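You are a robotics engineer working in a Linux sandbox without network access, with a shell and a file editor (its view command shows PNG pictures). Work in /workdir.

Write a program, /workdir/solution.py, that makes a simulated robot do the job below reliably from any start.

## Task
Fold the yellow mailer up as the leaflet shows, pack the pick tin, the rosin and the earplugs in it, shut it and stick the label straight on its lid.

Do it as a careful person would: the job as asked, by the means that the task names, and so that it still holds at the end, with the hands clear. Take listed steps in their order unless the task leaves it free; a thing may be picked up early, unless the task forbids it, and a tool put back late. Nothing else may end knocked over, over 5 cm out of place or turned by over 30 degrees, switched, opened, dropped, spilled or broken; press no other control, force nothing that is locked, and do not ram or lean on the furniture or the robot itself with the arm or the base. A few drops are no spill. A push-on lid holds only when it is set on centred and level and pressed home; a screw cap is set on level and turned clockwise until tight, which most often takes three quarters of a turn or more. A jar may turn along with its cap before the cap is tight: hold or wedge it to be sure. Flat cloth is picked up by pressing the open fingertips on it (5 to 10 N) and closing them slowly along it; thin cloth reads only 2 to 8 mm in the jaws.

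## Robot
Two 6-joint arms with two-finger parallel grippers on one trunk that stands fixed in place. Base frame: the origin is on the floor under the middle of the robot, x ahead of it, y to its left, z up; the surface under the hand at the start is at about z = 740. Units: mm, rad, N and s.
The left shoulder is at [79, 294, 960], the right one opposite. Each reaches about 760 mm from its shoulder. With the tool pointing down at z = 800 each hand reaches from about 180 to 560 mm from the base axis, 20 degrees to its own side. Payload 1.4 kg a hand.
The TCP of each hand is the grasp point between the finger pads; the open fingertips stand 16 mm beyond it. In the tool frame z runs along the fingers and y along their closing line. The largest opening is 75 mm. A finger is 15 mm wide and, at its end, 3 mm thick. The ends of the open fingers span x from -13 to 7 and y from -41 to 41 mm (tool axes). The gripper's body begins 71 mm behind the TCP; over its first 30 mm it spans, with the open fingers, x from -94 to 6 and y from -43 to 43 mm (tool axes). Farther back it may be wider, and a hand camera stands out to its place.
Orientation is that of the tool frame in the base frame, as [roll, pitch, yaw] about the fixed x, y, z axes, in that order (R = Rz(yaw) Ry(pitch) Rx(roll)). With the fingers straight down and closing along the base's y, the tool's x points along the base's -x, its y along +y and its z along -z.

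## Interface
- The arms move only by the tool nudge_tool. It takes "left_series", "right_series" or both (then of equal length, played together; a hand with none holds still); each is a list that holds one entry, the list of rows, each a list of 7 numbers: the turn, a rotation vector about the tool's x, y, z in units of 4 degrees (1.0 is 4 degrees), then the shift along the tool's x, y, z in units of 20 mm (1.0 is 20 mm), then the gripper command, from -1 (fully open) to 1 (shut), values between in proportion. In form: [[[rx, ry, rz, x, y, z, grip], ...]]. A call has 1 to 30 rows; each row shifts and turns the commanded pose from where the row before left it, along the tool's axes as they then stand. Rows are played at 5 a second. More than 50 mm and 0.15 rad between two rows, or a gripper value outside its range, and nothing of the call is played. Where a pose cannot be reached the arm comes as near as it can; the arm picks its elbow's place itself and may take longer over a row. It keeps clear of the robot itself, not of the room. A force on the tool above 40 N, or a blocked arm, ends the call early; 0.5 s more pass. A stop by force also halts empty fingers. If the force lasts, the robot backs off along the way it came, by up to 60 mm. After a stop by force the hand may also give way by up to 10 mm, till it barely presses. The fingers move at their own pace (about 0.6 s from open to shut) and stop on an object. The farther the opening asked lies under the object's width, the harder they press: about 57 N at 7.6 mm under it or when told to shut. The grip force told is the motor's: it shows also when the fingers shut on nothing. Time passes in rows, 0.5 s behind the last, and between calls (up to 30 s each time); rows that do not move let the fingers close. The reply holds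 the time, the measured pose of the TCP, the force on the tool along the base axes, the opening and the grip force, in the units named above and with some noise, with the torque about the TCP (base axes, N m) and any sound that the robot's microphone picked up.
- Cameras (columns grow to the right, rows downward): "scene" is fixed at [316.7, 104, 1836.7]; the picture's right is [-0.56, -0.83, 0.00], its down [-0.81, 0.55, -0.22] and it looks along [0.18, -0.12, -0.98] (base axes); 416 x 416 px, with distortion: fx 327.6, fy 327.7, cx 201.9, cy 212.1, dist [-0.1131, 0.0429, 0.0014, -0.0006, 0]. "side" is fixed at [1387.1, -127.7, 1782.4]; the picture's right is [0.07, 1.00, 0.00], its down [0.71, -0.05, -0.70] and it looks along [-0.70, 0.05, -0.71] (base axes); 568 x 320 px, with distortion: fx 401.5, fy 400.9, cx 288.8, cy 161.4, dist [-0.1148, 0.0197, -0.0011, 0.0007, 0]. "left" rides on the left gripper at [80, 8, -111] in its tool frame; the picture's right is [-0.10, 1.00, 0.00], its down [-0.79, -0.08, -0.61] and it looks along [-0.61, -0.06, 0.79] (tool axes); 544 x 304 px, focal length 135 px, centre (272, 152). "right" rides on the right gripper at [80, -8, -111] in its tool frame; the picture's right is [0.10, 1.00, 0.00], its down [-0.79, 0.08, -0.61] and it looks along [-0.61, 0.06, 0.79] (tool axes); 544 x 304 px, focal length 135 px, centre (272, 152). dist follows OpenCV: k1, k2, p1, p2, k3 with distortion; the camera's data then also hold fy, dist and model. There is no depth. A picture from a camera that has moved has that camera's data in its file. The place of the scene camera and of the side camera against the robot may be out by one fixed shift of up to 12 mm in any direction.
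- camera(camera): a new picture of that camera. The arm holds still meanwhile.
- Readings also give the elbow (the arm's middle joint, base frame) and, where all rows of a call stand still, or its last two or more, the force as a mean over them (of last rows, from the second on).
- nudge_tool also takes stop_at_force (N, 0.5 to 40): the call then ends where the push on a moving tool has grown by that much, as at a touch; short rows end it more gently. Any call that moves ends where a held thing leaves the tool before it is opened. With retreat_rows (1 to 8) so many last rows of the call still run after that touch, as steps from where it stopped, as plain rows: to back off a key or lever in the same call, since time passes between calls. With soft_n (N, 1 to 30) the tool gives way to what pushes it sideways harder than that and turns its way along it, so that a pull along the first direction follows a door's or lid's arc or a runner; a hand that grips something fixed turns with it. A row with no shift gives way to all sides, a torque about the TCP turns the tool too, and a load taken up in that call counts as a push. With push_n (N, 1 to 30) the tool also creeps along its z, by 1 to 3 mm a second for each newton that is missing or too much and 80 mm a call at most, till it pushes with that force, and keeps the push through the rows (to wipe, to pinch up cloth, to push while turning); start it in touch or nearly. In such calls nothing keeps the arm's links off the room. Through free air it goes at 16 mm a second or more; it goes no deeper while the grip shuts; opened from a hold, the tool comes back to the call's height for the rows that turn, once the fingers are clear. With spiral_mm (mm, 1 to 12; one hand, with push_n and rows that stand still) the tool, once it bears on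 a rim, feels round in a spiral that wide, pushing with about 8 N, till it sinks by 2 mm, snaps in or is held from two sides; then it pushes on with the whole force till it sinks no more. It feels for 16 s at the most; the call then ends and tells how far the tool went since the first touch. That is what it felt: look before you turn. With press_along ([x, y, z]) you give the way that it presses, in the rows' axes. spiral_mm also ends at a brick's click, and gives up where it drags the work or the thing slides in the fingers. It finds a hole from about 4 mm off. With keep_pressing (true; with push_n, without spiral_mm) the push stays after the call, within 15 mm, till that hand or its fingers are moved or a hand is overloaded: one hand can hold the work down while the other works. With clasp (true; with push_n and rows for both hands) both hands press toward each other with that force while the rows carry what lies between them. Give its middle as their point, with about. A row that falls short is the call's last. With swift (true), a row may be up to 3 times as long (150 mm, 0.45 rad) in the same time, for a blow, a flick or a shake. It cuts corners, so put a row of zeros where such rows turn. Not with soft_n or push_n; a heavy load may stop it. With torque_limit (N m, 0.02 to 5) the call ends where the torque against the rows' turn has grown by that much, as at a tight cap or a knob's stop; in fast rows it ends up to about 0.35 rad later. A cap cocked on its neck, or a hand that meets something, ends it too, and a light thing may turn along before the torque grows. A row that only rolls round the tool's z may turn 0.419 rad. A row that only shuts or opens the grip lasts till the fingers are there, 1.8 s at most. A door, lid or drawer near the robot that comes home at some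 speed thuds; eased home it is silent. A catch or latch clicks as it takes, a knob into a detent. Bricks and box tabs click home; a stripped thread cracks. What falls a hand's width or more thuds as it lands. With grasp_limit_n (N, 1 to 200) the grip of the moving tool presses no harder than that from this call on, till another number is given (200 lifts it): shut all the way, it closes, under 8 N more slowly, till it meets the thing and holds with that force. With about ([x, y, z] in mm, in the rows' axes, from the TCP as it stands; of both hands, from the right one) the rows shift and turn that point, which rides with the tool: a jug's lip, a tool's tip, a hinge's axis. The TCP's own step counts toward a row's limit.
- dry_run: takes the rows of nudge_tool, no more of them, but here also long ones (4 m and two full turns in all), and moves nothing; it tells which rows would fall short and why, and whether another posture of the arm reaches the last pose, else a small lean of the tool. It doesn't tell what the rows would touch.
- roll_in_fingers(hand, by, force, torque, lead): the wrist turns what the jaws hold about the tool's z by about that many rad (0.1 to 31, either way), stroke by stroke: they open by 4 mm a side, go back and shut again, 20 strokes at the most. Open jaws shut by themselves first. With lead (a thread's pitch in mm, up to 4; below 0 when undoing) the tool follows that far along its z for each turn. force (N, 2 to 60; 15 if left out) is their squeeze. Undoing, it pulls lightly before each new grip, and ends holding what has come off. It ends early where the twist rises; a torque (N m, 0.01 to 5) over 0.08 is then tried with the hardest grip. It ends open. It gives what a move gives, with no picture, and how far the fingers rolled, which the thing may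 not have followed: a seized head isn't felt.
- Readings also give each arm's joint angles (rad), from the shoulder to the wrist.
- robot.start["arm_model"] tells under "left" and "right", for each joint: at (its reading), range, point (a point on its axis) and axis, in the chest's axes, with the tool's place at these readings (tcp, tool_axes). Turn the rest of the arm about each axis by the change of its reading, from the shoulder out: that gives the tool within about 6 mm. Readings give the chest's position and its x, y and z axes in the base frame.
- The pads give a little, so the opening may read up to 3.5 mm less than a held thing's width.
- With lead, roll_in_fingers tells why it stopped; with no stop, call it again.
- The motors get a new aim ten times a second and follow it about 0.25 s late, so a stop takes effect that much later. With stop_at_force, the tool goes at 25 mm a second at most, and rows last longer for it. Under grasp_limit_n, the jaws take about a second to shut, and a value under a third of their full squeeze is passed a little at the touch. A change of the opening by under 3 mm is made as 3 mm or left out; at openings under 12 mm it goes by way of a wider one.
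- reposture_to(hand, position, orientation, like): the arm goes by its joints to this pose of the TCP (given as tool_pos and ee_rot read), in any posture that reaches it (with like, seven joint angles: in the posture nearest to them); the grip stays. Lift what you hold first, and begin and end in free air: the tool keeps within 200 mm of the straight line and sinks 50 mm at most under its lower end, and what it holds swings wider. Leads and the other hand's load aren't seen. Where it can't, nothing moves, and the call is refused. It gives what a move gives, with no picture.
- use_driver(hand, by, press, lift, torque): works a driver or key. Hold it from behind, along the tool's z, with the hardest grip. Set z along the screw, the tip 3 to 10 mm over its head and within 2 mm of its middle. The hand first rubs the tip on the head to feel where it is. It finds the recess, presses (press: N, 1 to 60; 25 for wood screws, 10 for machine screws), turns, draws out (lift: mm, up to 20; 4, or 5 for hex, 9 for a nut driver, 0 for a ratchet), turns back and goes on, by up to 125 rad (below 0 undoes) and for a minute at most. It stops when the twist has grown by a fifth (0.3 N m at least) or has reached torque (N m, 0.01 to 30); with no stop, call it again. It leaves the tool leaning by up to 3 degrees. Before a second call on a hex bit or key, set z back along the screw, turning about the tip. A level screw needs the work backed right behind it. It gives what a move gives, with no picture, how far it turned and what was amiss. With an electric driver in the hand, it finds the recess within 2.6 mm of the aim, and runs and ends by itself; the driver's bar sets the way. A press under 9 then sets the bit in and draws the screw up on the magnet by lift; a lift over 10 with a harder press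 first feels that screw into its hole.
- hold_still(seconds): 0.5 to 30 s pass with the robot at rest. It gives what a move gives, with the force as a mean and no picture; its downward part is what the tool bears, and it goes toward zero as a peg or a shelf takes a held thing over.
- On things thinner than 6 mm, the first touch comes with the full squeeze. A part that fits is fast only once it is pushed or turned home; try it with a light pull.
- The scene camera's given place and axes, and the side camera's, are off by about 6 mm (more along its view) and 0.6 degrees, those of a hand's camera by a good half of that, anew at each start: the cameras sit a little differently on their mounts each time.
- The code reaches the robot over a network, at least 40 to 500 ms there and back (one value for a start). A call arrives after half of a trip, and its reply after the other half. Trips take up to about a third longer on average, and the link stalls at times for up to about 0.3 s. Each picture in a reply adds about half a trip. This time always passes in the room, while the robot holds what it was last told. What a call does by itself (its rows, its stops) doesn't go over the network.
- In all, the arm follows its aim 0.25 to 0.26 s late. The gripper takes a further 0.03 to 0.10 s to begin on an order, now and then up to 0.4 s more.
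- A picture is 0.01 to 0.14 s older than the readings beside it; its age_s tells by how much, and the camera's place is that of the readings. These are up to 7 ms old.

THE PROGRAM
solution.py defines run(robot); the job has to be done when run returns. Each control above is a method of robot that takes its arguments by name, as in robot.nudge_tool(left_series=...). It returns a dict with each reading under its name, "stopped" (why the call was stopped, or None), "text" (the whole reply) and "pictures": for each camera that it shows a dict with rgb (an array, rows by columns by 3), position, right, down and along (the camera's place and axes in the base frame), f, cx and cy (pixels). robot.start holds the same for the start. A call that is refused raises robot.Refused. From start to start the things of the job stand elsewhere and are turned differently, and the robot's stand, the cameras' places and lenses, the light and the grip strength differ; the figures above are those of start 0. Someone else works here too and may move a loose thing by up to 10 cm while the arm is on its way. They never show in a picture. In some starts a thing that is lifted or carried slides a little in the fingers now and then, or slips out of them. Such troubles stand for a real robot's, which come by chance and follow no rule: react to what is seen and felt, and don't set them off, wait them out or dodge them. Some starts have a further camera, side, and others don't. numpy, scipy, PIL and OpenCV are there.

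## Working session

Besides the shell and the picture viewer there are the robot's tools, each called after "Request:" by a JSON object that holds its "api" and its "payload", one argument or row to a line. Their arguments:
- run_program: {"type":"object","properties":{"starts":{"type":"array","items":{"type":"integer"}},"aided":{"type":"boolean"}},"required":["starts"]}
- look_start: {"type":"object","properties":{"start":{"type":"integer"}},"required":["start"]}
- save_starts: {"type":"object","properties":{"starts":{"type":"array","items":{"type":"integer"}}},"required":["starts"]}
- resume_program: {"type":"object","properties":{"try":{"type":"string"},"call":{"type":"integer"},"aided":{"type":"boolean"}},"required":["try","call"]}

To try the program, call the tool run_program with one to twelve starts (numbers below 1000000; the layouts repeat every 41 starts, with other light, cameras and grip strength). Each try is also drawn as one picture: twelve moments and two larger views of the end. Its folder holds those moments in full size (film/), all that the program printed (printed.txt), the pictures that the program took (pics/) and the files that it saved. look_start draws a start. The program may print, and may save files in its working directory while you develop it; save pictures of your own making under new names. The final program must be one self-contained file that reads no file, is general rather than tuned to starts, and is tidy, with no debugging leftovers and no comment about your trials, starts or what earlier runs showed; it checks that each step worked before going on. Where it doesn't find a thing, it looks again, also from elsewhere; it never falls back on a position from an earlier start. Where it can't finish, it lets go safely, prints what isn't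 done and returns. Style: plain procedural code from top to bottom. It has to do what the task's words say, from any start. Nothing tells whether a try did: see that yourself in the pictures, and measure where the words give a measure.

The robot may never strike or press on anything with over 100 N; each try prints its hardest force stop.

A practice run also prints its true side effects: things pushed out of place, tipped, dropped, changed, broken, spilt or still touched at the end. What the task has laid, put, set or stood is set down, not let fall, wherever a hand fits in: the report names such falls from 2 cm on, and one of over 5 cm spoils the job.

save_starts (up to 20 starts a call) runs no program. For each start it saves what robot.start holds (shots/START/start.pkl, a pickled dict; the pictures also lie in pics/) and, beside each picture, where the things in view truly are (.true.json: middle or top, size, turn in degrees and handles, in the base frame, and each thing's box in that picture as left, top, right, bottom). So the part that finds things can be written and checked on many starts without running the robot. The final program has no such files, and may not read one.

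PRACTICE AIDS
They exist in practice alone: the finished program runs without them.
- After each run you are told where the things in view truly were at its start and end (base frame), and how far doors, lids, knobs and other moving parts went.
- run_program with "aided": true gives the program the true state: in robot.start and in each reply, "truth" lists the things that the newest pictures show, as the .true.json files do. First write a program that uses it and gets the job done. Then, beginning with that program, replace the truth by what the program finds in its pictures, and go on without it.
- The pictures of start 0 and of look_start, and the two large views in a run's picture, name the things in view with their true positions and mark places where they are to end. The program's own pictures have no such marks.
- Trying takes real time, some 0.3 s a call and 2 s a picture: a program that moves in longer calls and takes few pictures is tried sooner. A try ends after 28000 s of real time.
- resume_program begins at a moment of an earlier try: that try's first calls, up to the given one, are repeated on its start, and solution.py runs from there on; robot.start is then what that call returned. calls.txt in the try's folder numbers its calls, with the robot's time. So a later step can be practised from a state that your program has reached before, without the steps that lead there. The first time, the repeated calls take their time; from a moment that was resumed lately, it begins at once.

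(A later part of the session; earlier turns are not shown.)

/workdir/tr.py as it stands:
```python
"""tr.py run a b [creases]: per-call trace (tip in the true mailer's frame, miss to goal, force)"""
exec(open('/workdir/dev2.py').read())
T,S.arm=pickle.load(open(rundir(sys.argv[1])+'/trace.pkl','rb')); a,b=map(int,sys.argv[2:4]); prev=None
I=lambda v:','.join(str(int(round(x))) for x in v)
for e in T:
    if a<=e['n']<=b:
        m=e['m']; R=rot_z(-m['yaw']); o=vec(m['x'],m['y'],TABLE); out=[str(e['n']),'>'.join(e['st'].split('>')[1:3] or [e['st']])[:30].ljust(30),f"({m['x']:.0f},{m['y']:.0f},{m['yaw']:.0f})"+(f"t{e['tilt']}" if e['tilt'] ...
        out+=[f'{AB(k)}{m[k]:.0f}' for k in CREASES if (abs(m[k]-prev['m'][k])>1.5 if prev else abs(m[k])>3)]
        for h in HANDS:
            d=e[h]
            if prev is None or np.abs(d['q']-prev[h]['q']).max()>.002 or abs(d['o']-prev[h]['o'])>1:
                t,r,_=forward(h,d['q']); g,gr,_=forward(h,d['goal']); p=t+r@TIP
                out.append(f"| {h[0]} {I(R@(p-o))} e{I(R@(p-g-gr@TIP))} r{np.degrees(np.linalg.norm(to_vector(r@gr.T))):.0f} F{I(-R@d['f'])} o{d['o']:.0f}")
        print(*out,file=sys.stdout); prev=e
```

```bash
cd /workdir; sed -n 76,409p src/20_vision.py
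```

```text
                numbers.append(number)
                points.append([*(start + share * (end - start)), 0])
                normals.append([*normal, 0])
    return np.array(numbers), np.array(points), np.array(normals)


EDGE_PANEL, EDGE_POINT, EDGE_NORMAL = edge_samples()


def placed(mailer, numbers, points):
    rots, shifts = map(np.array, zip(*unfold(mailer).values()))
    return np.einsum('nij,nj->ni', rots[numbers], points) + shifts[numbers]


def card_hits(mailer, origin, targets):
    """For rays from origin through the targets, the share of the way at which each panel is met."""
    hits = np.full((len(PANELS), len(targets)), np.inf)
    for number, (name, (rot, shift)) in enumerate(unfold(mailer).items()):
        start, way = (origin - shift) @ rot, (targets - origin) @ rot
        share = -start[2] / np.where(np.abs(way[:, 2]) < 1e-9, 1e-9, way[:, 2])
        corners = np.array(PANELS[name].outline, float)
        sides = np.roll(corners, -1, axis=0) - corners
        offsets = (start[:2] + share[:, None] * way[:, :2])[:, None] - corners
        cross = sides[:, 0] * offsets[..., 1] - sides[:, 1] * offsets[..., 0]
        inside = ((cross >= 0).all(axis=1) | (cross <= 0).all(axis=1)) & (share > 0)
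        hits[number, inside] = share[inside]
    return hits


# ---------------------------------------------------------------- pictures

def develop(camera, picture):
    """A picture with its camera's data, maps of brightness and yellow, and votes for card (1) or against (-1)."""
    view = SimpleNamespace(camera=camera, rgb=picture['rgb'].astype(np.float32), lens=picture.get('dist'),
                           focus=vec(picture['f'], picture.get('fy', picture['f'])),
                           centre=vec(picture['cx'], picture['cy']))
    axes = np.array([picture['right'], picture['down'], picture['along']]).T
    view.place, view.axes = np.array(picture['position']), Rotation.from_matrix(axes).as_matrix()
    if camera in HANDS:
        tcp, rot = read_pose(camera)
        view.joints, view.seat = read_joints(camera), (rot.T @ (view.place - tcp), rot.T @ view.axes)
        view.place, view.axes = camera_pose(view, S.arm[camera].offset, S.arm[camera].mount)
    red, green, blue = np.moveaxis(view.rgb, 2, 0)
    view.bright, view.chroma = (red + green) / 2, (red + green) / 2 - blue
    view.yellow = (view.chroma > 0.5 * view.bright + 5) & (green > 0.55 * red) & (green < 1.1 * red)
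    red, green, blue = np.moveaxis(cv2.blur(view.rgb, (3, 3)), 2, 0)
    view.yellow |= (blue < green * (0.25 + view.bright / 700) - 1) & (green > np.maximum(7, 0.33 * red)) & (green < 1.1 * red)
    view.free = ~behind_arms(view) | view.yellow
    view.votes = np.where(view.yellow, 1, -1.0 * view.free * np.clip(view.bright / 60, 0.3, 1))
    return view


def behind_arms(view):
    """The pixels in which an arm may be."""
    mask = np.zeros(view.bright.shape, np.uint8)
    for hand in HANDS:
        centres, radii = balls_at(hand, read_joints(hand) + S.arm[hand].offset)
        for centre, radius in zip(centres[0], radii + 3):
            sight = centre - view.place
            if sight @ view.axes[:, 2] > radius + 10:
                across = radius * unit(np.cross(sight, view.axes[:, 1] + 0.01))
                ring = [centre + turn(unit(sight), angle) @ across for angle in np.arange(0, 6.2, 0.7)]
                cv2.fillConvexPoly(mask, project(view, np.array(ring)).astype(np.int32), 1)
    return mask > 0


def camera_pose(view, offset, mount):
    tcp, rot, _ = forward(view.camera, view.joints + offset)
    return tcp + rot @ (view.seat[0] + mount[:3]), rot @ from_vector(mount[3:]) @ view.seat[1]


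def snap(camera):
    return develop(camera, S.robot.camera(camera=camera)['pictures'][camera])


def project(view, points, pose=None):
    place, axes = pose or (view.place, view.axes)
    local = (points - place) @ axes
    flat = local[..., :2] / np.maximum(local[..., 2:], 1e-3)
    if view.lens is not None:
        square = np.minimum((flat ** 2).sum(axis=-1, keepdims=True), 1.5)
        flat = flat * (1 + view.lens[0] * square + view.lens[1] * square ** 2)
    return (flat * view.focus + view.centre).clip(-5000, 5000)


def sample(image, pixels):
    return map_coordinates(image, [pixels[..., 1], pixels[..., 0]], output=np.float32, order=1, cval=np.nan)


def peak(strength, steps, reach):
    """For each line of samples, where its strongest edge lies, and how strong it is."""
    best = (strength / (1 + (steps / reach) ** 2)).argmax(axis=1)
    weight = strength ** 2 * (np.abs(np.arange(len(steps)) - best[:, None]) <= 2)
    return (weight * steps).sum(axis=1) / (weight.sum(axis=1) + 1e-9), strength[np.arange(len(best)), best]


def least_squares(residual, start, spread, scale, rounds=4):
    """Robust fit of parameters that are known to lie near zero by about spread; also gives their doubt."""
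    values = start
    for _ in range(rounds):
        miss = residual(values)
        slope = np.array([residual(values + step) - miss for step in np.diag(spread * 1e-3)]).T * 1e3
        weight = 1 / (1 + (miss / scale) ** 2) / scale ** 2
        normal = slope.T @ (slope * weight[:, None]) + np.eye(len(values))
        values = values - spread * np.linalg.solve(normal, slope.T @ (weight * miss) + values / spread)
    return values, spread * np.sqrt(np.diag(np.linalg.inv(normal)))


def outline_in(view, mailer, pose=None):
    """The mailer's visible edge points: their numbers, places in the blank, pixels, outward directions
    in the picture, and whether more card lies behind them."""
    place, axes = pose or (view.place, view.axes)
    middle = placed(mailer, EDGE_PANEL, EDGE_POINT)
    out, up = (placed(mailer, EDGE_PANEL, EDGE_POINT + way) - middle for way in (EDGE_NORMAL, UP))
    along = np.cross(out, up)
    across = unit(np.cross(along, middle - place))
    across *= np.sign((across * out).sum(axis=1))[:, None]
    lift = np.sign(((place - middle) * up).sum(axis=1))[:, None] * CARD / 2
    points = middle + up * lift
    pixels = project(view, points, pose)
    tangent = unit(project(view, points + along, pose) - pixels)
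    normal = project(view, points + across, pose) - pixels
    normal = unit(normal - tangent * (normal * tangent).sum(axis=1)[:, None])
    distance = np.linalg.norm(points - place, axis=1)
    hidden = (card_hits(mailer, place, points) < 1 - 6 / distance).any(axis=0)
    beyond = card_hits(mailer, place, points + across * (2 + distance[:, None] / 100))
    rots, shifts = (np.array(part)[beyond.argmin(axis=0)] for part in zip(*unfold(mailer).values()))
    backed = np.isfinite(beyond.min(axis=0))
    joined = backed & (np.abs(((points - shifts) * rots[:, :, 2]).sum(axis=1)) < 10)
    keep = ~hidden & ~joined & ((points - place) @ axes[:, 2] > 20) & (sample(view.free, pixels) > 0.5)
    return EDGE_PANEL[keep], (EDGE_POINT + UP * lift)[keep], pixels[keep], normal[keep], backed[keep]


def match_outline(view, mailer, reach, pose=None):
    """Find the mailer's edges within reach pixels of where they are expected: the silhouette by the end of
    the yellow and, from near by, edges in front of more card by the change of shade."""
    numbers, points, pixels, normals, backed = outline_in(view, mailer, pose)
    steps = np.arange(-reach - 2, reach + 3.1, 0.5)
    lines = pixels[:, None] + normals[:, None] * steps[:, None]
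    chroma, bright = sample(view.chroma, lines), sample(view.bright, lines)
    yellow = sample(view.yellow, lines) > 0.5
    border = yellow[:, :-10] & ~yellow[:, 10:] & (sample(view.free, lines) > 0.5)[:, 7:-3]
    fall = np.nan_to_num(chroma[:, 3:-7] - chroma[:, 5:-5]).clip(0)
    shade = np.nan_to_num(np.abs(bright[:, 3:-7] - bright[:, 5:-5])) * (reach < 5)
    shift, strength = peak(np.where(backed[:, None], shade * (yellow[:, :-10] & yellow[:, 10:]), fall * border),
                           steps[4:-6], reach)
    good = strength > 8
    return numbers[good], points[good], (pixels + normals * shift[:, None])[good], normals[good]


def fit_camera(view, mailer):
    """Where the camera must be for its picture to show this mailer; None if it does not."""
    def moved(change):
        return view.place + change[:3], from_vector(change[3:]) @ view.axes

    def residual(change):
        return ((project(view, points, moved(change)) - pixels) * normals).sum(axis=1)

    change = np.zeros(6)
    for reach in (20, 12, 7, 4, 2.5):
        numbers, points, pixels, normals = match_outline(view, mailer, reach, moved(change))
        if len(points) < 50:
            return None
        points = placed(mailer, numbers, points)
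        change, _ = least_squares(residual, change, vec(30, 30, 30, 0.1, 0.1, 0.1), reach / 4)
    return moved(change) if np.median(np.abs(residual(change))) < 0.6 else None


def top_view(view, image, height, step):
    """An image laid out on the plane at this height: rows along x from 0, columns along y from -700."""
    x, y = np.meshgrid(np.arange(0, 900, step), np.arange(-700, 700, step), indexing='ij')
    return sample(image, project(view, np.dstack([x, y, np.full(x.shape, height)])))


def best_place(votes, step, outlines, yaws, border):
    """Where in a top view a shape has most votes for it and most against in the border around it.
    outlines gives its polygons for a yaw. Gives the score, up to 1, and x, y and yaw."""
    best = (-1, 0, 0, 0)
    for yaw in yaws:
        polygons = outlines(yaw)
        half = int((max(np.abs(polygon).max() for polygon in polygons) + border) / step) + 2
        shape = np.zeros((2 * half + 1, 2 * half + 1), np.float32)
        for polygon in polygons:
            cv2.fillPoly(shape, [np.round(polygon[:, 1::-1] / step + half).astype(np.int32)], 1)
        pattern = 2 * shape - cv2.dilate(shape, np.ones((2 * border // step + 1,) * 2))
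        padded = cv2.copyMakeBorder(votes.astype(np.float32), half, half, half, half, cv2.BORDER_CONSTANT)
        _, score, _, (column, row) = cv2.minMaxLoc(cv2.matchTemplate(padded, pattern, cv2.TM_CCORR))
        best = max(best, (score / np.abs(pattern).sum(), row * step, column * step - 700, yaw))
    return best


def find_blank(views):
    """The rough place of the flat blank, and how well it fits there."""
    def outlines(yaw):
        return [np.array(panel.outline) @ rot_z(yaw)[:2, :2].T for panel in PANELS.values()]

    votes = sum(np.nan_to_num(top_view(view, view.votes, TABLE, 5)) for view in views)
    score, *place = best_place(np.sign(votes), 5, outlines, range(-180, 180, 3), 25)
    return score, flat_mailer(*place)


def fit_arms(views, mailer):
    """Find the joints' zero errors and the cameras' seats from views of the flat blank.
    Gives the blank's place and the share of the views that agree."""
    def residual(values):
        shift, misses = vec(*values[24:26], 0), []
        for view, (place, axes) in seen:
            own = values[:12] if view.camera == 'left' else values[12:24]
            model, facing = camera_pose(view, own[:6], own[6:])
            place, axes = middle + shift + rot_z(values[26]) @ (place - middle), rot_z(values[26]) @ axes
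            misses += [place - model + 170 * (axes - facing)[:, 2], 250 * to_vector(axes @ facing.T)]
        return np.concatenate(misses)

    middle = vec(mailer['x'], mailer['y'], 0)
    seen = [(view, pose) for view in views if (pose := fit_camera(view, mailer))]
    if min(sum(view.camera == hand for view, _ in seen) for hand in HANDS) < 4:
        return mailer, 0
    own = [0.02, 0.015, 0.015, 0.03, 0.03, 0.03, 2, 2, 2, 0.007, 0.007, 0.007]
    values, spread = np.zeros(27), vec(*own, *own, 30, 30, 5)
    for scale in (20, 5, 1.5):
        values, _ = least_squares(residual, values, spread, scale, rounds=2)
    for hand, own in zip(HANDS, (values[:12], values[12:24])):
        S.arm[hand].goal = S.arm[hand].goal + own[:6] - S.arm[hand].offset
        S.arm[hand].offset, S.arm[hand].mount = own[:6], own[6:]
    agree = np.mean(np.abs(residual(values)).reshape(-1, 6).max(axis=1) < 6)
    return flat_mailer(*(vec(mailer['x'], mailer['y'], mailer['yaw']) + values[24:])), agree


def search_place(views, mailer):
    """The mailer moved to where its silhouette has most yellow inside and least outside."""
    start = best = vec(mailer['x'], mailer['y'], mailer['yaw'])
    for step, count in ((20, 6), (6, 3)):
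        mailer = {**mailer, **dict(zip(('x', 'y', 'yaw'), best))}
        shifts, turns = np.arange(-count, count + 1) * step, np.arange(-count, count + 1) * step / 4
        places = best + np.array(list(itertools.product(shifts, shifts, turns)))
        scores = -np.linalg.norm((places - start) * (1, 1, 3), axis=1) / 3000
        for view in views:
            numbers, points, _, normals, backed = (part[::3] for part in outline_in(view, mailer))
            local = placed({**mailer, 'x': 0, 'y': 0, 'yaw': 0}, numbers, points)
            points = np.tile([local @ rot_z(best[2] + angle).T for angle in turns], (len(shifts) ** 2, 1, 1))
            pixels = project(view, points + (places * (1, 1, 0))[:, None])
            votes = np.pad(cv2.GaussianBlur(view.votes, (0, 0), step / 5), 1)
            for side in (-1, 1):
                at = (pixels + side * step / 3 * normals + 1.5).astype(int).clip(0, np.array(votes.shape[::-1]) - 1)
                scores += votes[at[..., 1], at[..., 0]] @ np.where(backed, 0.5, -side) / 400
        best = places[scores.argmax()]
    return {**mailer, **dict(zip(('x', 'y', 'yaw'), best))}


def misfits(view, states):
    """For each state of the mailer, how many pixels do not fit it: yellow ones beside the card, others
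    on it, and ones of another shade than the rest of their panel. Only where the states differ is looked."""
    points = np.array([placed(state, EDGE_PANEL, EDGE_POINT) for state in states])
    moving = np.ptp(points, axis=0).max(axis=1) > 1
    region = np.zeros(view.bright.shape, np.uint8)
    cv2.fillConvexPoly(region, cv2.convexHull(project(view, points[:, moving]).reshape(-1, 2).astype(np.int32)), 1)
    rows, columns = np.nonzero(cv2.dilate(region, np.ones((9, 9))) & view.free & (view.bright > 30))
    stride = len(rows) // 1200 + 1
    rows, columns = rows[::stride], columns[::stride]
    rays = np.column_stack([(np.column_stack([columns, rows]) - view.centre) / view.focus, np.ones(len(rows))])
    yellow, shade, counts = view.yellow[rows, columns], np.log(view.bright[rows, columns]), []
    for state in states:
        hits = card_hits(state, view.place, view.place + rays @ view.axes.T)
        panels = np.where(np.isfinite(hits.min(axis=0)), hits.argmin(axis=0), -1)
        counts.append(np.sum((panels >= 0) != yellow, dtype=float))
        for panel in np.unique(panels[yellow & (panels >= 0)]):
            own = shade[yellow & (panels == panel)]
            counts[-1] += (np.abs(own - np.median(own)) / 0.3).clip(0, 1).sum()
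    return stride * np.array(counts)


def bent(mailer, name, angle):
    """The mailer with a crease at this angle. An inner wall shares a sharp bend with its rim."""
    if name.endswith('inner'):
        rim = 0.69 * max(0, angle - 50)
        return {**mailer, name: angle - rim, name.replace('inner', 'rim'): rim}
    return {**mailer, name: angle}


def search_creases(views, mailer, names):
    """The mailer with these creases at the angles that fit the views best."""
    for name in names:
        states = [bent(mailer, name, angle) for angle in range(*SWINGS.get(name.split()[-1], (0, 111)), 6)]
        if name.endswith('outer'):
            states = [bent(state, name.replace('outer', 'inner'), angle)
                      for state in states[:17:2] for angle in range(0, 181, 20)]
        costs = sum(misfits(view, [mailer] + states) for view in views)
        mailer = states[costs[1:].argmin()] if costs[1:].min() < costs[0] - 20 else mailer
    return mailer


def refine(views, mailer, creases):
    """Fit the mailer's place and these creases to the edges in the views; each camera may be a little askew."""
    def changed(values):
        return {**mailer, **{name: mailer[name] + value for name, value in zip(names, values)}}

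    def poses(values):
        askew = values[len(names):].reshape(-1, 3)
        return [(view.place, from_vector(vector) @ view.axes) for view, vector in zip(views, askew)]

    def residual(values):
        return np.concatenate([
            ((project(view, placed(changed(values), numbers, points), pose) - pixels) * normals).sum(axis=1)
            for view, pose, (numbers, points, pixels, normals) in zip(views, poses(values), matches)])

    names = ['x', 'y', 'yaw', *creases]
    spread = vec(8, 8, 3, *[4] * len(creases), *[0.001] * 3 * len(views))
    values = np.zeros(len(spread))
    for reach in (8, 4, 2.5):
        matches = [match_outline(view, changed(values), reach, pose) for view, pose in zip(views, poses(values))]
        values, _ = least_squares(residual, values, spread, max(1, reach / 3), rounds=2)
    return changed(values)


def agreement(views, mailer):
    """The share of the mailer's silhouette that is seen where it should be."""
    seen = expected = 0
    for view in views:
        _, _, pixels, normals, backed = outline_in(view, mailer)
        inside, outside = (sample(view.votes, pixels + side * 3 * normals) for side in (-1, 1))
        seen, expected = seen + np.sum(~backed & (inside > 0) & (outside <= 0)), expected + np.sum(~backed)
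    return seen / (expected + 20)


def track(views, mailer, changed):
    """The mailer as the views show it. changed names the creases that may be far from what is expected."""
    mailer = refine(views, search_place(views, mailer), ())
    for _ in range(3):
        before, mailer = mailer, search_creases(views, mailer, changed)
        if mailer is before:
            break
        mailer = refine(views, search_place(views, mailer), ())
    loose = [name for name in (*changed, 'front', 'back') if abs(mailer[name]) > 10] + ['lid'] * int(mailer['back'] > 30)
    return refine(views, mailer, list(dict.fromkeys(loose)))
```

```bash
cd /workdir; for s in 4 8 38; do echo "-- $s"; sed -n '/stage shut_box/,$p' runs/087_start$s/out.txt | sed 's/LFE[0-9]* LBE[0-9]* //; s/RFE[0-9]* RBE[0-9]* //; s/LO9[01] LR[0-9]* LI[0-9]* //; s/RO9[01] RR[0-9]* RI[0-9]* //' | cut -c1-200; done
```

```text
-- 4
== 686 t1293 r1721 stage shut_box
== 686 t1293 r1721 folding the left wing
   T (399,16,2.3) front89 back90 LW90  | 0.8 RBE-12
== 711 t1347 r1795 folding the right wing
   T (398,16,2.3) front89 back90 LW90 RW86  | 0.8 RBE-12
== 736 t1401 r1886 shutting the lid
  MSG shutting the lid: the tuck flap has slipped
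   T (410,93,-18.7) front90 back90 lid27 tuck46 LW89 RW87  | 0.6 0.6 lid+12 tuck-20 LFE+20 LBE-11 LW+17 LR-13 LI-10 RFE-9 RBE-11 RW-102 RR-40 RI-10
== 782 t1469 r2009 shutting the lid
   T (410,93,-18.7) front90 back90 lid27 tuck46 LW89 RW87  | 0.7 x+3 tuck-9 LFE+20 LBE-11 LW+17 LR-13 LI-10 RFE-9 RBE-11 RW-102 RR-40 RI-10
  MSG shutting the lid: the tuck flap has slipped
   T (448,71,-18.7) front90 back91 lid36 tuck50 LW89 RW87  | 0.6 tuck-17 LFE+20 LBE-11 LW+17 LR-13 LI-11 RFE-9 RBE-11 RW-103 RR-40 RI-10
== 830 t1560 r2119 shutting the lid
   T (448,71,-18.7) front90 back91 lid36 tuck50 LW89 RW87  | 0.7 LFE+20 LBE-11 LW+17 LR-13 LI-11 RFE-9 RBE-11 RW-103 RR-40 RI-10
  MSG shutting the lid: the fingers missed the card
   T (449,87,-23.7) front90 back91 lid27 tuck45 LW89 RW86  | 0.7 LFE+20 LBE-11 LW+17 LR-13 LI-11 RFE-9 RBE-11 RW-102 RR-40 RI-10
== 852 t1595 r2146 shutting the lid
   T (449,87,-23.7) front90 back91 lid27 tuck45 LW89 RW86  | 0.7 LFE+20 LBE-11 LW+17 LR-13 LI-11 RFE-9 RBE-11 RW-102 RR-40 RI-10
  MSG shutting the lid: the tuck flap has slipped
   T (477,75,-3.7) front90 back91 lid32 tuck46 LW89 RW88  | 0.8 y+3 tuck+136 LFE+20 LBE-11 LW+17 LR-13 LI-11 RFE-9 RBE-11 RW-103 RR-39 RI-10
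FAILED GiveUp('shutting the lid') shut_box:45>achieve:78>achieve:93
end call 896 t 1662 real 2234 cpu 74
-- 8
== 685 t1401 r1803 stage shut_box
== 685 t1401 r1803 folding the left wing
   T (397,-3,2.0) front89 back90 LW90  | 0.8 front-9 LFE-6 LI-10 RBE-7 RI-13
== 709 t1459 r1894 folding the right wing
   T (395,-2,2.0) front89 back90 LW90 RW86  | 0.7 front-10 LFE-6 LI-10 RBE-7 RI-13
== 731 t1513 r1978 shutting the lid
  MSG shutting the lid: the tuck flap has slipped
   T (430,-2,11.0) front90 back91 lid32 tuck40 LW90 RW88  | 0.6 y+3 lid+36 tuck-163 LFE-6 LI-10 RBE-7 RI-13
== 771 t1581 r2081 shutting the lid
  MSG shutting the lid: the fingers missed the card
   T (427,36,18.0) front90 back91 lid30 tuck39 LW90 RW87  | 0.7 y+4 lid+35 tuck-162 LFE-6 LI-10 RBE-7 RI-13
== 786 t1610 r2107 shutting the lid
  MSG shutting the lid: the fingers missed the card
   T (408,66,37.0) front90 back90 lid30 tuck39 LW90 RW87  | 0.6 y+3 tuck-162 LFE-6 LI-10 RBE-7 RI-13
== 802 t1642 r2135 shutting the lid
  MSG shutting the lid: the right hand cannot reach [519.  16. 912.]
   T (408,66,37.0) front90 back90 lid30 tuck39 LW90 RW87  | 0.7 y+4 tuck-162 LFE-6 LI-10 RBE-7 RI-13
FAILED GiveUp('shutting the lid') shut_box:45>achieve:78>achieve:93
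end call 809 t 1649 real 2141 cpu 50
-- 38
== 689 t1326 r1706 stage shut_box
== 689 t1326 r1706 folding the left wing
   T (384,10,-0.7) front89 back90 LW92  | 0.8 LI-7 RFE-7 RR-8
== 710 t1377 r1780 folding the right wing
   T (385,9,0.3) front89 back90 LW92 RW87  | 0.8 LI-7 RFE-7 RR-8
== 732 t1430 r1860 shutting the lid
  MSG shutting the lid: the lid does not go down
   T (343,36,7.3) front90 back91 lid23 tuck66 LW91 RW87  | 0.5 0.7 front+6 LBE-6 LW-50 RW-55 RO+8 RR-87 RI-34
== 782 t1511 r2014 shutting the lid
   T (343,36,7.3) front90 back91 lid23 tuck66 LW91 RW87  | 0.7 x+4 y+4 LBE-6 LW-50 RW-55 RO+8 RR-87 RI-34
   T (382,33,13.3) front89 back91 lid91 tuck88 LW91 RW89  | 0.7 x+5 yaw+2 lid-7 tuck+8 LBE-6 RO+8 RR-86 RI-34
   rosin [-1.0, 35.0, 11.0] yaw 0.0 tilt 0; earplugs [2.0, -20.0, 28.0] yaw -4.0 tilt 0; pick tin [0.0, -29.0, 11.0] yaw -3.0 tilt 0; label [-111.0, -464.0, 75.0] yaw -47.0 tilt 0
== 834 t1622 r2158 stage label_box
== 834 t1622 r2158 sticking the label on
   T (380,-27,27.3) front89 back91 lid91 tuck88 LW91 RW89  | 0.7 y-3 tuck+8 LBE-6 RO+8 RR-86 RI-34
   saw label [375.0, -450.0] yaw -33 err [-5.8, -5.9] 0.6
   T (381,-29,27.3) front89 back91 lid91 tuck88 LW91 RW89  | 0.8 y-3 front+7 back-8 tuck+8 LBE-6 RO+8 RR-86 RI-34
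   rosin [-1.0, 36.0, 11.0] yaw 0.0 tilt 0; earplugs [2.0, -21.0, 28.0] yaw -4.0 tilt 0; pick tin [1.0, -30.0, 11.0] yaw -3.0 tilt 0; label [-5.0, -23.0, 75.0] yaw 2.0 tilt 2
end call 896 t 1729 real 2308 cpu 81
```

```bash
cd /workdir; python tr.py 087_start8 756 786 | cut -c1-150; python tr.py 087_start4 766 780 | cut -c1-150;  python tr.py 087_start38 768 780 | cut -c1-150
```

```text
756 shut_lid:92>fold_tuck:71       (429,-3,11) front90 back91 lid37 tuck46 LFE90 LBE90 LW90 LO90 LR83 LI97 RFE90 RBE90 RW88 RO90 RR84 RI95 | l 1,5,175
758 shut_lid:92>fold_tuck:73       (429,-3,11) lid39 | l 3,8,172 e4,5,-11 r2 F0,0,-4 o55 | r -64,-207,163 e-2,1,3 r4 F-1,0,0 o75
759 shut_lid:92>fold_tuck:73       (429,-3,11) lid46 tuck44 | l -4,8,160 e-4,5,-18 r3 F1,-2,-4 o56 | r -65,-208,163 e-2,1,3 r4 F-1,0,0 o75
760 shut_lid:92>fold_tuck:73       (430,-3,11) lid49 tuck41 | l -5,10,156 e-3,6,-18 r3 F1,-1,-4 o50 | r -66,-207,163 e-3,2,3 r4 F-1,0,0 o75
761 shut_lid:92>fold_tuck:73       (430,-3,11) lid51 | l -5,10,152 e-4,6,-17 r4 F2,0,-5 o46
762 shut_lid:92>fold_tuck:73       (430,-3,11) | l -6,10,150 e-5,6,-18 r4 F3,0,-3 o46
764 withdraw:72                    (430,-3,11) | l -4,10,148 e2,1,-2 r0 F1,0,-2 o60 | r -66,-207,163 e-3,2,3 r4 F-1,0,0 o75
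765 withdraw:74                    (430,-2,11) lid32 | l -2,38,187 e1,-3,-3 r1 F0,0,1 o60
766 withdraw:72                    (430,-2,11) | l -2,38,187 e1,-3,-3 r1 F0,0,1 o60
767 attempt:79><lambda             (430,-2,11) | l 40,211,156 e-1,-3,-4 r2 F1,0,-1 o75
768 attempt:79><lambda             (430,-2,11) | l 39,211,155 e-2,-3,-5 r2 F0,0,-1 o75 | r -42,-206,160 e-1,2,0 r4 F3,0,0 o75
772 shut_lid:92>fold_tuck:60       (430,-2,11) lid30 | l 39,212,155 e-2,-2,-5 r2 F0,1,-1 o75 | r -2,-108,143 e-5,-1,-8 r4 F4,-2,0 o45
773 shut_lid:92>fold_tuck:60       (430,-2,11) | l 39,212,154 e-2,-2,-6 r2 F0,0,-1 o75 | r -3,-96,142 e-4,0,-8 r4 F1,-1,-1 o45
774 shut_lid:92>fold_tuck:60       (430,-2,11) | r 0,-98,140 e-1,-3,-10 r4 F1,0,-1 o45
775 shut_lid:92>fold_tuck:60       (430,-2,11) | r 0,-96,140 e-1,0,-10 r4 F1,0,-1 o45
776 shut_lid:92>fold_tuck:60       (430,-2,11) | r 0,-97,140 e-1,-2,-10 r4 F3,-1,-1 o45
777 shut_lid:92>fold_tuck:60       (419,30,11) | l 44,179,154 e-2,-2,-6 r2 F0,0,-2 o75 | r -2,-92,140 e-1,-1,-6 r4 F1,0,-1 o45
778 shut_lid:92>fold_tuck:60       (427,36,18) lid32 RW90 | r -23,-95,140 e-1,0,-5 r3 F0,1,-1 o0
779 withdraw:72                    (427,36,18)
780 withdraw:72                    (427,36,18) lid30 RW88 | r -25,-94,140 e-2,1,-1 r1 F2,0,-1 o14
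781 withdraw:74                    (427,36,18) | l 56,169,154 e0,0,0 r0 F0,-1,-1 o75 | r -29,-135,154 e-5,3,-6 r4 F-3,1,1 o14
782 attempt:79><lambda             (427,36,18) | l 56,169,156 e-2,-2,-4 r2 F-2,1,0 o75 | r -30,-135,155 e-6,3,-5 r4 F-2,1,0 o14
783 attempt:79><lambda             (427,36,18) | l 56,169,156 e-2,-1,-4 r2 F-1,1,0 o75 | r -78,-238,163 e-3,1,3 r4 F-2,1,-1 o75
766 shut_lid:92>fold_tuck:73       (418,17,16) front90 back91 lid45 tuck47 LFE90 LBE90 LW89 LO90 LR86 LI93 RFE90 RBE90 RW88 RO90 RR92 RI87 | l 4,10,16
767 shut_lid:92>fold_tuck:73       (423,17,17) lid48 | l -1,10,158 e-5,6,-11 r3 F0,0,-5 o46
768 shut_lid:92>fold_tuck:73       (426,18,16) | l -3,10,155 e-4,6,-13 r3 F3,-1,-4 o46 | r -83,-201,163 e-1,1,3 r4 F1,0,1 o75
770 withdraw:72                    (426,18,16) | l 1,10,154 e4,1,-1 r1 F2,0,-3 o60
771 withdraw:74                    (425,19,16) lid27 RW87 | l 5,40,193 e0,-1,-2 r1 F2,-1,2 o60
772 withdraw:72                    (425,19,16)
773 attempt:79><lambda             (411,93,-19) lid39 | l -26,134,165 e2,-6,5 r1 F-2,1,-2 o75 | r 86,-278,164 e0,0,1 r0 F-1,-1,1 o75
774 attempt:79><lambda             (411,93,-19) | r 110,-268,160 e0,0,0 r4 F0,1,0 o75
778 attempt:79><lambda             (410,93,-19) lid27 | l -91,145,193 e0,1,3 r1 F-2,0,1 o75 | r 111,-268,160 e0,0,0 r4 F2,1,0 o75
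779 attempt:79><lambda             (410,93,-19) | r 62,-310,196 e-1,1,6 r4 F1,0,1 o75
768 shut_lid:95                    (374,7,4) front90 back91 lid50 tuck137 LFE90 LBE90 LW91 LO90 LR85 LI94 RFE90 RBE90 RW88 RO90 RR94 RI86 | l -11,0,10
770 withdraw:72                    (375,8,4) tuck124 | l -16,-1,98 e-4,0,-5 r1 F1,0,-6 o61
771 withdraw:74                    (344,39,5)t2z3 lid30 tuck116 | l -9,3,127 e-2,3,-5 r0 F-2,2,0 o63
772 withdraw:72                    (344,39,5)t2z3
773 attempt:79><lambda             (343,36,7) lid23 tuck66 | l 50,181,156 e-2,0,-4 r0 F1,0,1 o75 | r 16,-246,163 e1,0,1 r0 F1,-1,1 o75
774 attempt:79><lambda             (343,36,7) | r -2,-245,160 e1,0,0 r0 F-2,1,1 o75
778 attempt:79><lambda             (343,36,7) | l -4,216,191 e0,2,1 r0 F0,1,2 o75
779 attempt:79><lambda             (343,36,7) | r -66,-264,191 e0,-2,1 r0 F1,0,2 o75
```

```bash
cd /workdir; python tr.py 087_start8 736 756 | sed 's/| l [^|]*//' | cut -c1-150; python tr.py 087_start4 742 762 | sed 's/| l [^|]*//' | cut -c1-150
```

```text
736 shut_lid:92>fold_tuck:60       (395,-2,2) front89 back90 LFE90 LBE90 LW90 LO90 LR83 LI97 RFE90 RBE90 RW86 RO90 RR84 RI95 | r 60,-94,238 e0,4,-8 r3
737 shut_lid:92>fold_tuck:60       (395,-2,2) | r 55,-55,229 e-5,5,-9 r4 F-2,1,0 o45
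738 shut_lid:92>fold_tuck:60       (392,-3,2) lid1 tuck-3 | r 58,-54,229 e-5,6,-9 r4 F-2,1,0 o2
739 shut_lid:92>fold_tuck:61       (393,-4,3) lid5 tuck7 | r 38,-54,226 e-4,5,-10 r5 F-2,1,-3 o2
740 shut_lid:92>fold_tuck:61       (393,-5,4) lid10 tuck20 | r 20,-54,220 e-5,5,-9 r5 F0,2,-3 o2
741 shut_lid:92>fold_tuck:61       (395,-5,5) lid13 tuck33 | r 3,-55,211 e-4,3,-8 r5 F1,1,-6 o2
742 shut_lid:92>fold_tuck:61       (397,-6,6) lid17 tuck47 | r -13,-54,199 e-6,2,-8 r5 F1,1,-5 o2
743 shut_lid:92>fold_tuck:61       (399,-6,7) lid20 tuck63 | r -21,-55,186 e-4,0,-6 r5 F1,0,-5 o2
744 shut_lid:92>fold_tuck:61       (410,-10,9)t3z7 lid30 tuck71 RW88 | r -39,-46,172 e-8,2,-5 r4 F1,-1,-4 o3
745 shut_lid:92>fold_tuck:61       (411,-10,9)t3z7 | r -41,-46,172 e-9,2,-5 r4 F2,-1,-5 o3
746 shut_lid:92>fold_tuck:61       (411,-10,9)t4z7 | r -41,-46,172 e-9,2,-5 r4 F2,-1,-5 o3
748 shut_lid:92>fold_tuck:64       (411,-10,9)t4z7 | r -41,-46,171 e-9,2,-6 r4 F2,-1,-4 o3
749 shut_lid:92>fold_tuck:65       (411,-10,9)t4z7 
750 shut_lid:92>fold_tuck:66       (411,-10,9)t4z7 | r -41,-46,171 e-9,2,-6 r4 F2,-1,-5 o3
751 shut_lid:92>fold_tuck:66       (411,-10,9)t4z7 
752 shut_lid:92>fold_tuck:67       (427,-12,8)t5z9 lid39 tuck62 | r -53,-43,167 e-7,2,-10 r5 F2,-1,-3 o2
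754 shut_lid:92>fold_tuck:69       (430,-1,11) lid36 tuck47 | r -41,-60,170 e-8,1,-10 r5 F3,0,-1 o22
755 shut_lid:92>fold_tuck:70       (429,-3,11) | r -53,-116,166 e-8,2,-11 r6 F-1,0,0 o22
756 shut_lid:92>fold_tuck:71       (429,-3,11) | r -64,-208,163 e-1,1,3 r4 F-1,0,0 o75
742 shut_lid:92>fold_tuck:60       (398,16,2) front89 back90 LFE90 LBE90 LW90 LO90 LR86 LI93 RFE90 RBE90 RW86 RO90 RR92 RI87 | r 61,-58,227 e-3,4,-10 
743 shut_lid:92>fold_tuck:60       (396,14,3) | r 64,-57,227 e-2,4,-10 r4 F1,0,0 o2
744 shut_lid:92>fold_tuck:61       (397,14,3) lid2 tuck10 | r 46,-58,225 e-1,3,-11 r5 F-2,1,-4 o2
745 shut_lid:92>fold_tuck:61       (396,13,4) lid6 tuck25 | r 28,-58,221 e-2,2,-9 r4 F2,1,-5 o2
746 shut_lid:92>fold_tuck:61       (395,12,5) lid9 tuck40 | r 14,-58,211 e-1,1,-8 r4 F2,1,-7 o2
747 shut_lid:92>fold_tuck:61       (397,12,7) lid13 tuck52 | r -5,-58,200 e-5,0,-6 r4 F1,1,-6 o2
748 shut_lid:92>fold_tuck:61       (398,12,7) lid15 tuck68 | r -12,-58,188 e-5,-1,-4 r4 F0,1,-6 o2
749 shut_lid:92>fold_tuck:61       (403,11,9)t2z4 lid22 tuck80 | r -22,-53,175 e-6,1,-2 r3 F3,1,-7 o3
750 shut_lid:92>fold_tuck:61       (403,11,10)t2z4 | r -24,-54,175 e-7,0,-2 r3 F1,0,-6 o3
751 shut_lid:92>fold_tuck:61       (403,11,10)t2z4 | r -23,-54,176 e-6,0,-1 r3 F2,0,-6 o3
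753 shut_lid:92>fold_tuck:64       (403,11,10)t2z4 
754 shut_lid:92>fold_tuck:65       (403,11,10)t2z4 | r -23,-54,175 e-6,0,-2 r3 F1,0,-6 o3
755 shut_lid:92>fold_tuck:66       (404,11,10)t2z4 | r -24,-54,175 e-6,0,-2 r3 F2,0,-6 o3
756 shut_lid:92>fold_tuck:66       (404,11,10)t2z4 
757 shut_lid:92>fold_tuck:66       (404,11,10)t2z4 
758 shut_lid:92>fold_tuck:67       (404,11,10)t2z4 | r -25,-54,174 e-7,0,-3 r3 F2,1,-5 o3
760 shut_lid:92>fold_tuck:69       (417,18,16) lid30 tuck57 | r -33,-58,170 e-7,0,-9 r4 F3,0,-2 o22
761 shut_lid:92>fold_tuck:70       (416,17,16) tuck54 | r -49,-114,167 e-6,0,-10 r5 F-1,1,2 o22
762 shut_lid:92>fold_tuck:71       (416,17,16) | r -74,-202,163 e-2,1,3 r4 F1,0,2 o75
```

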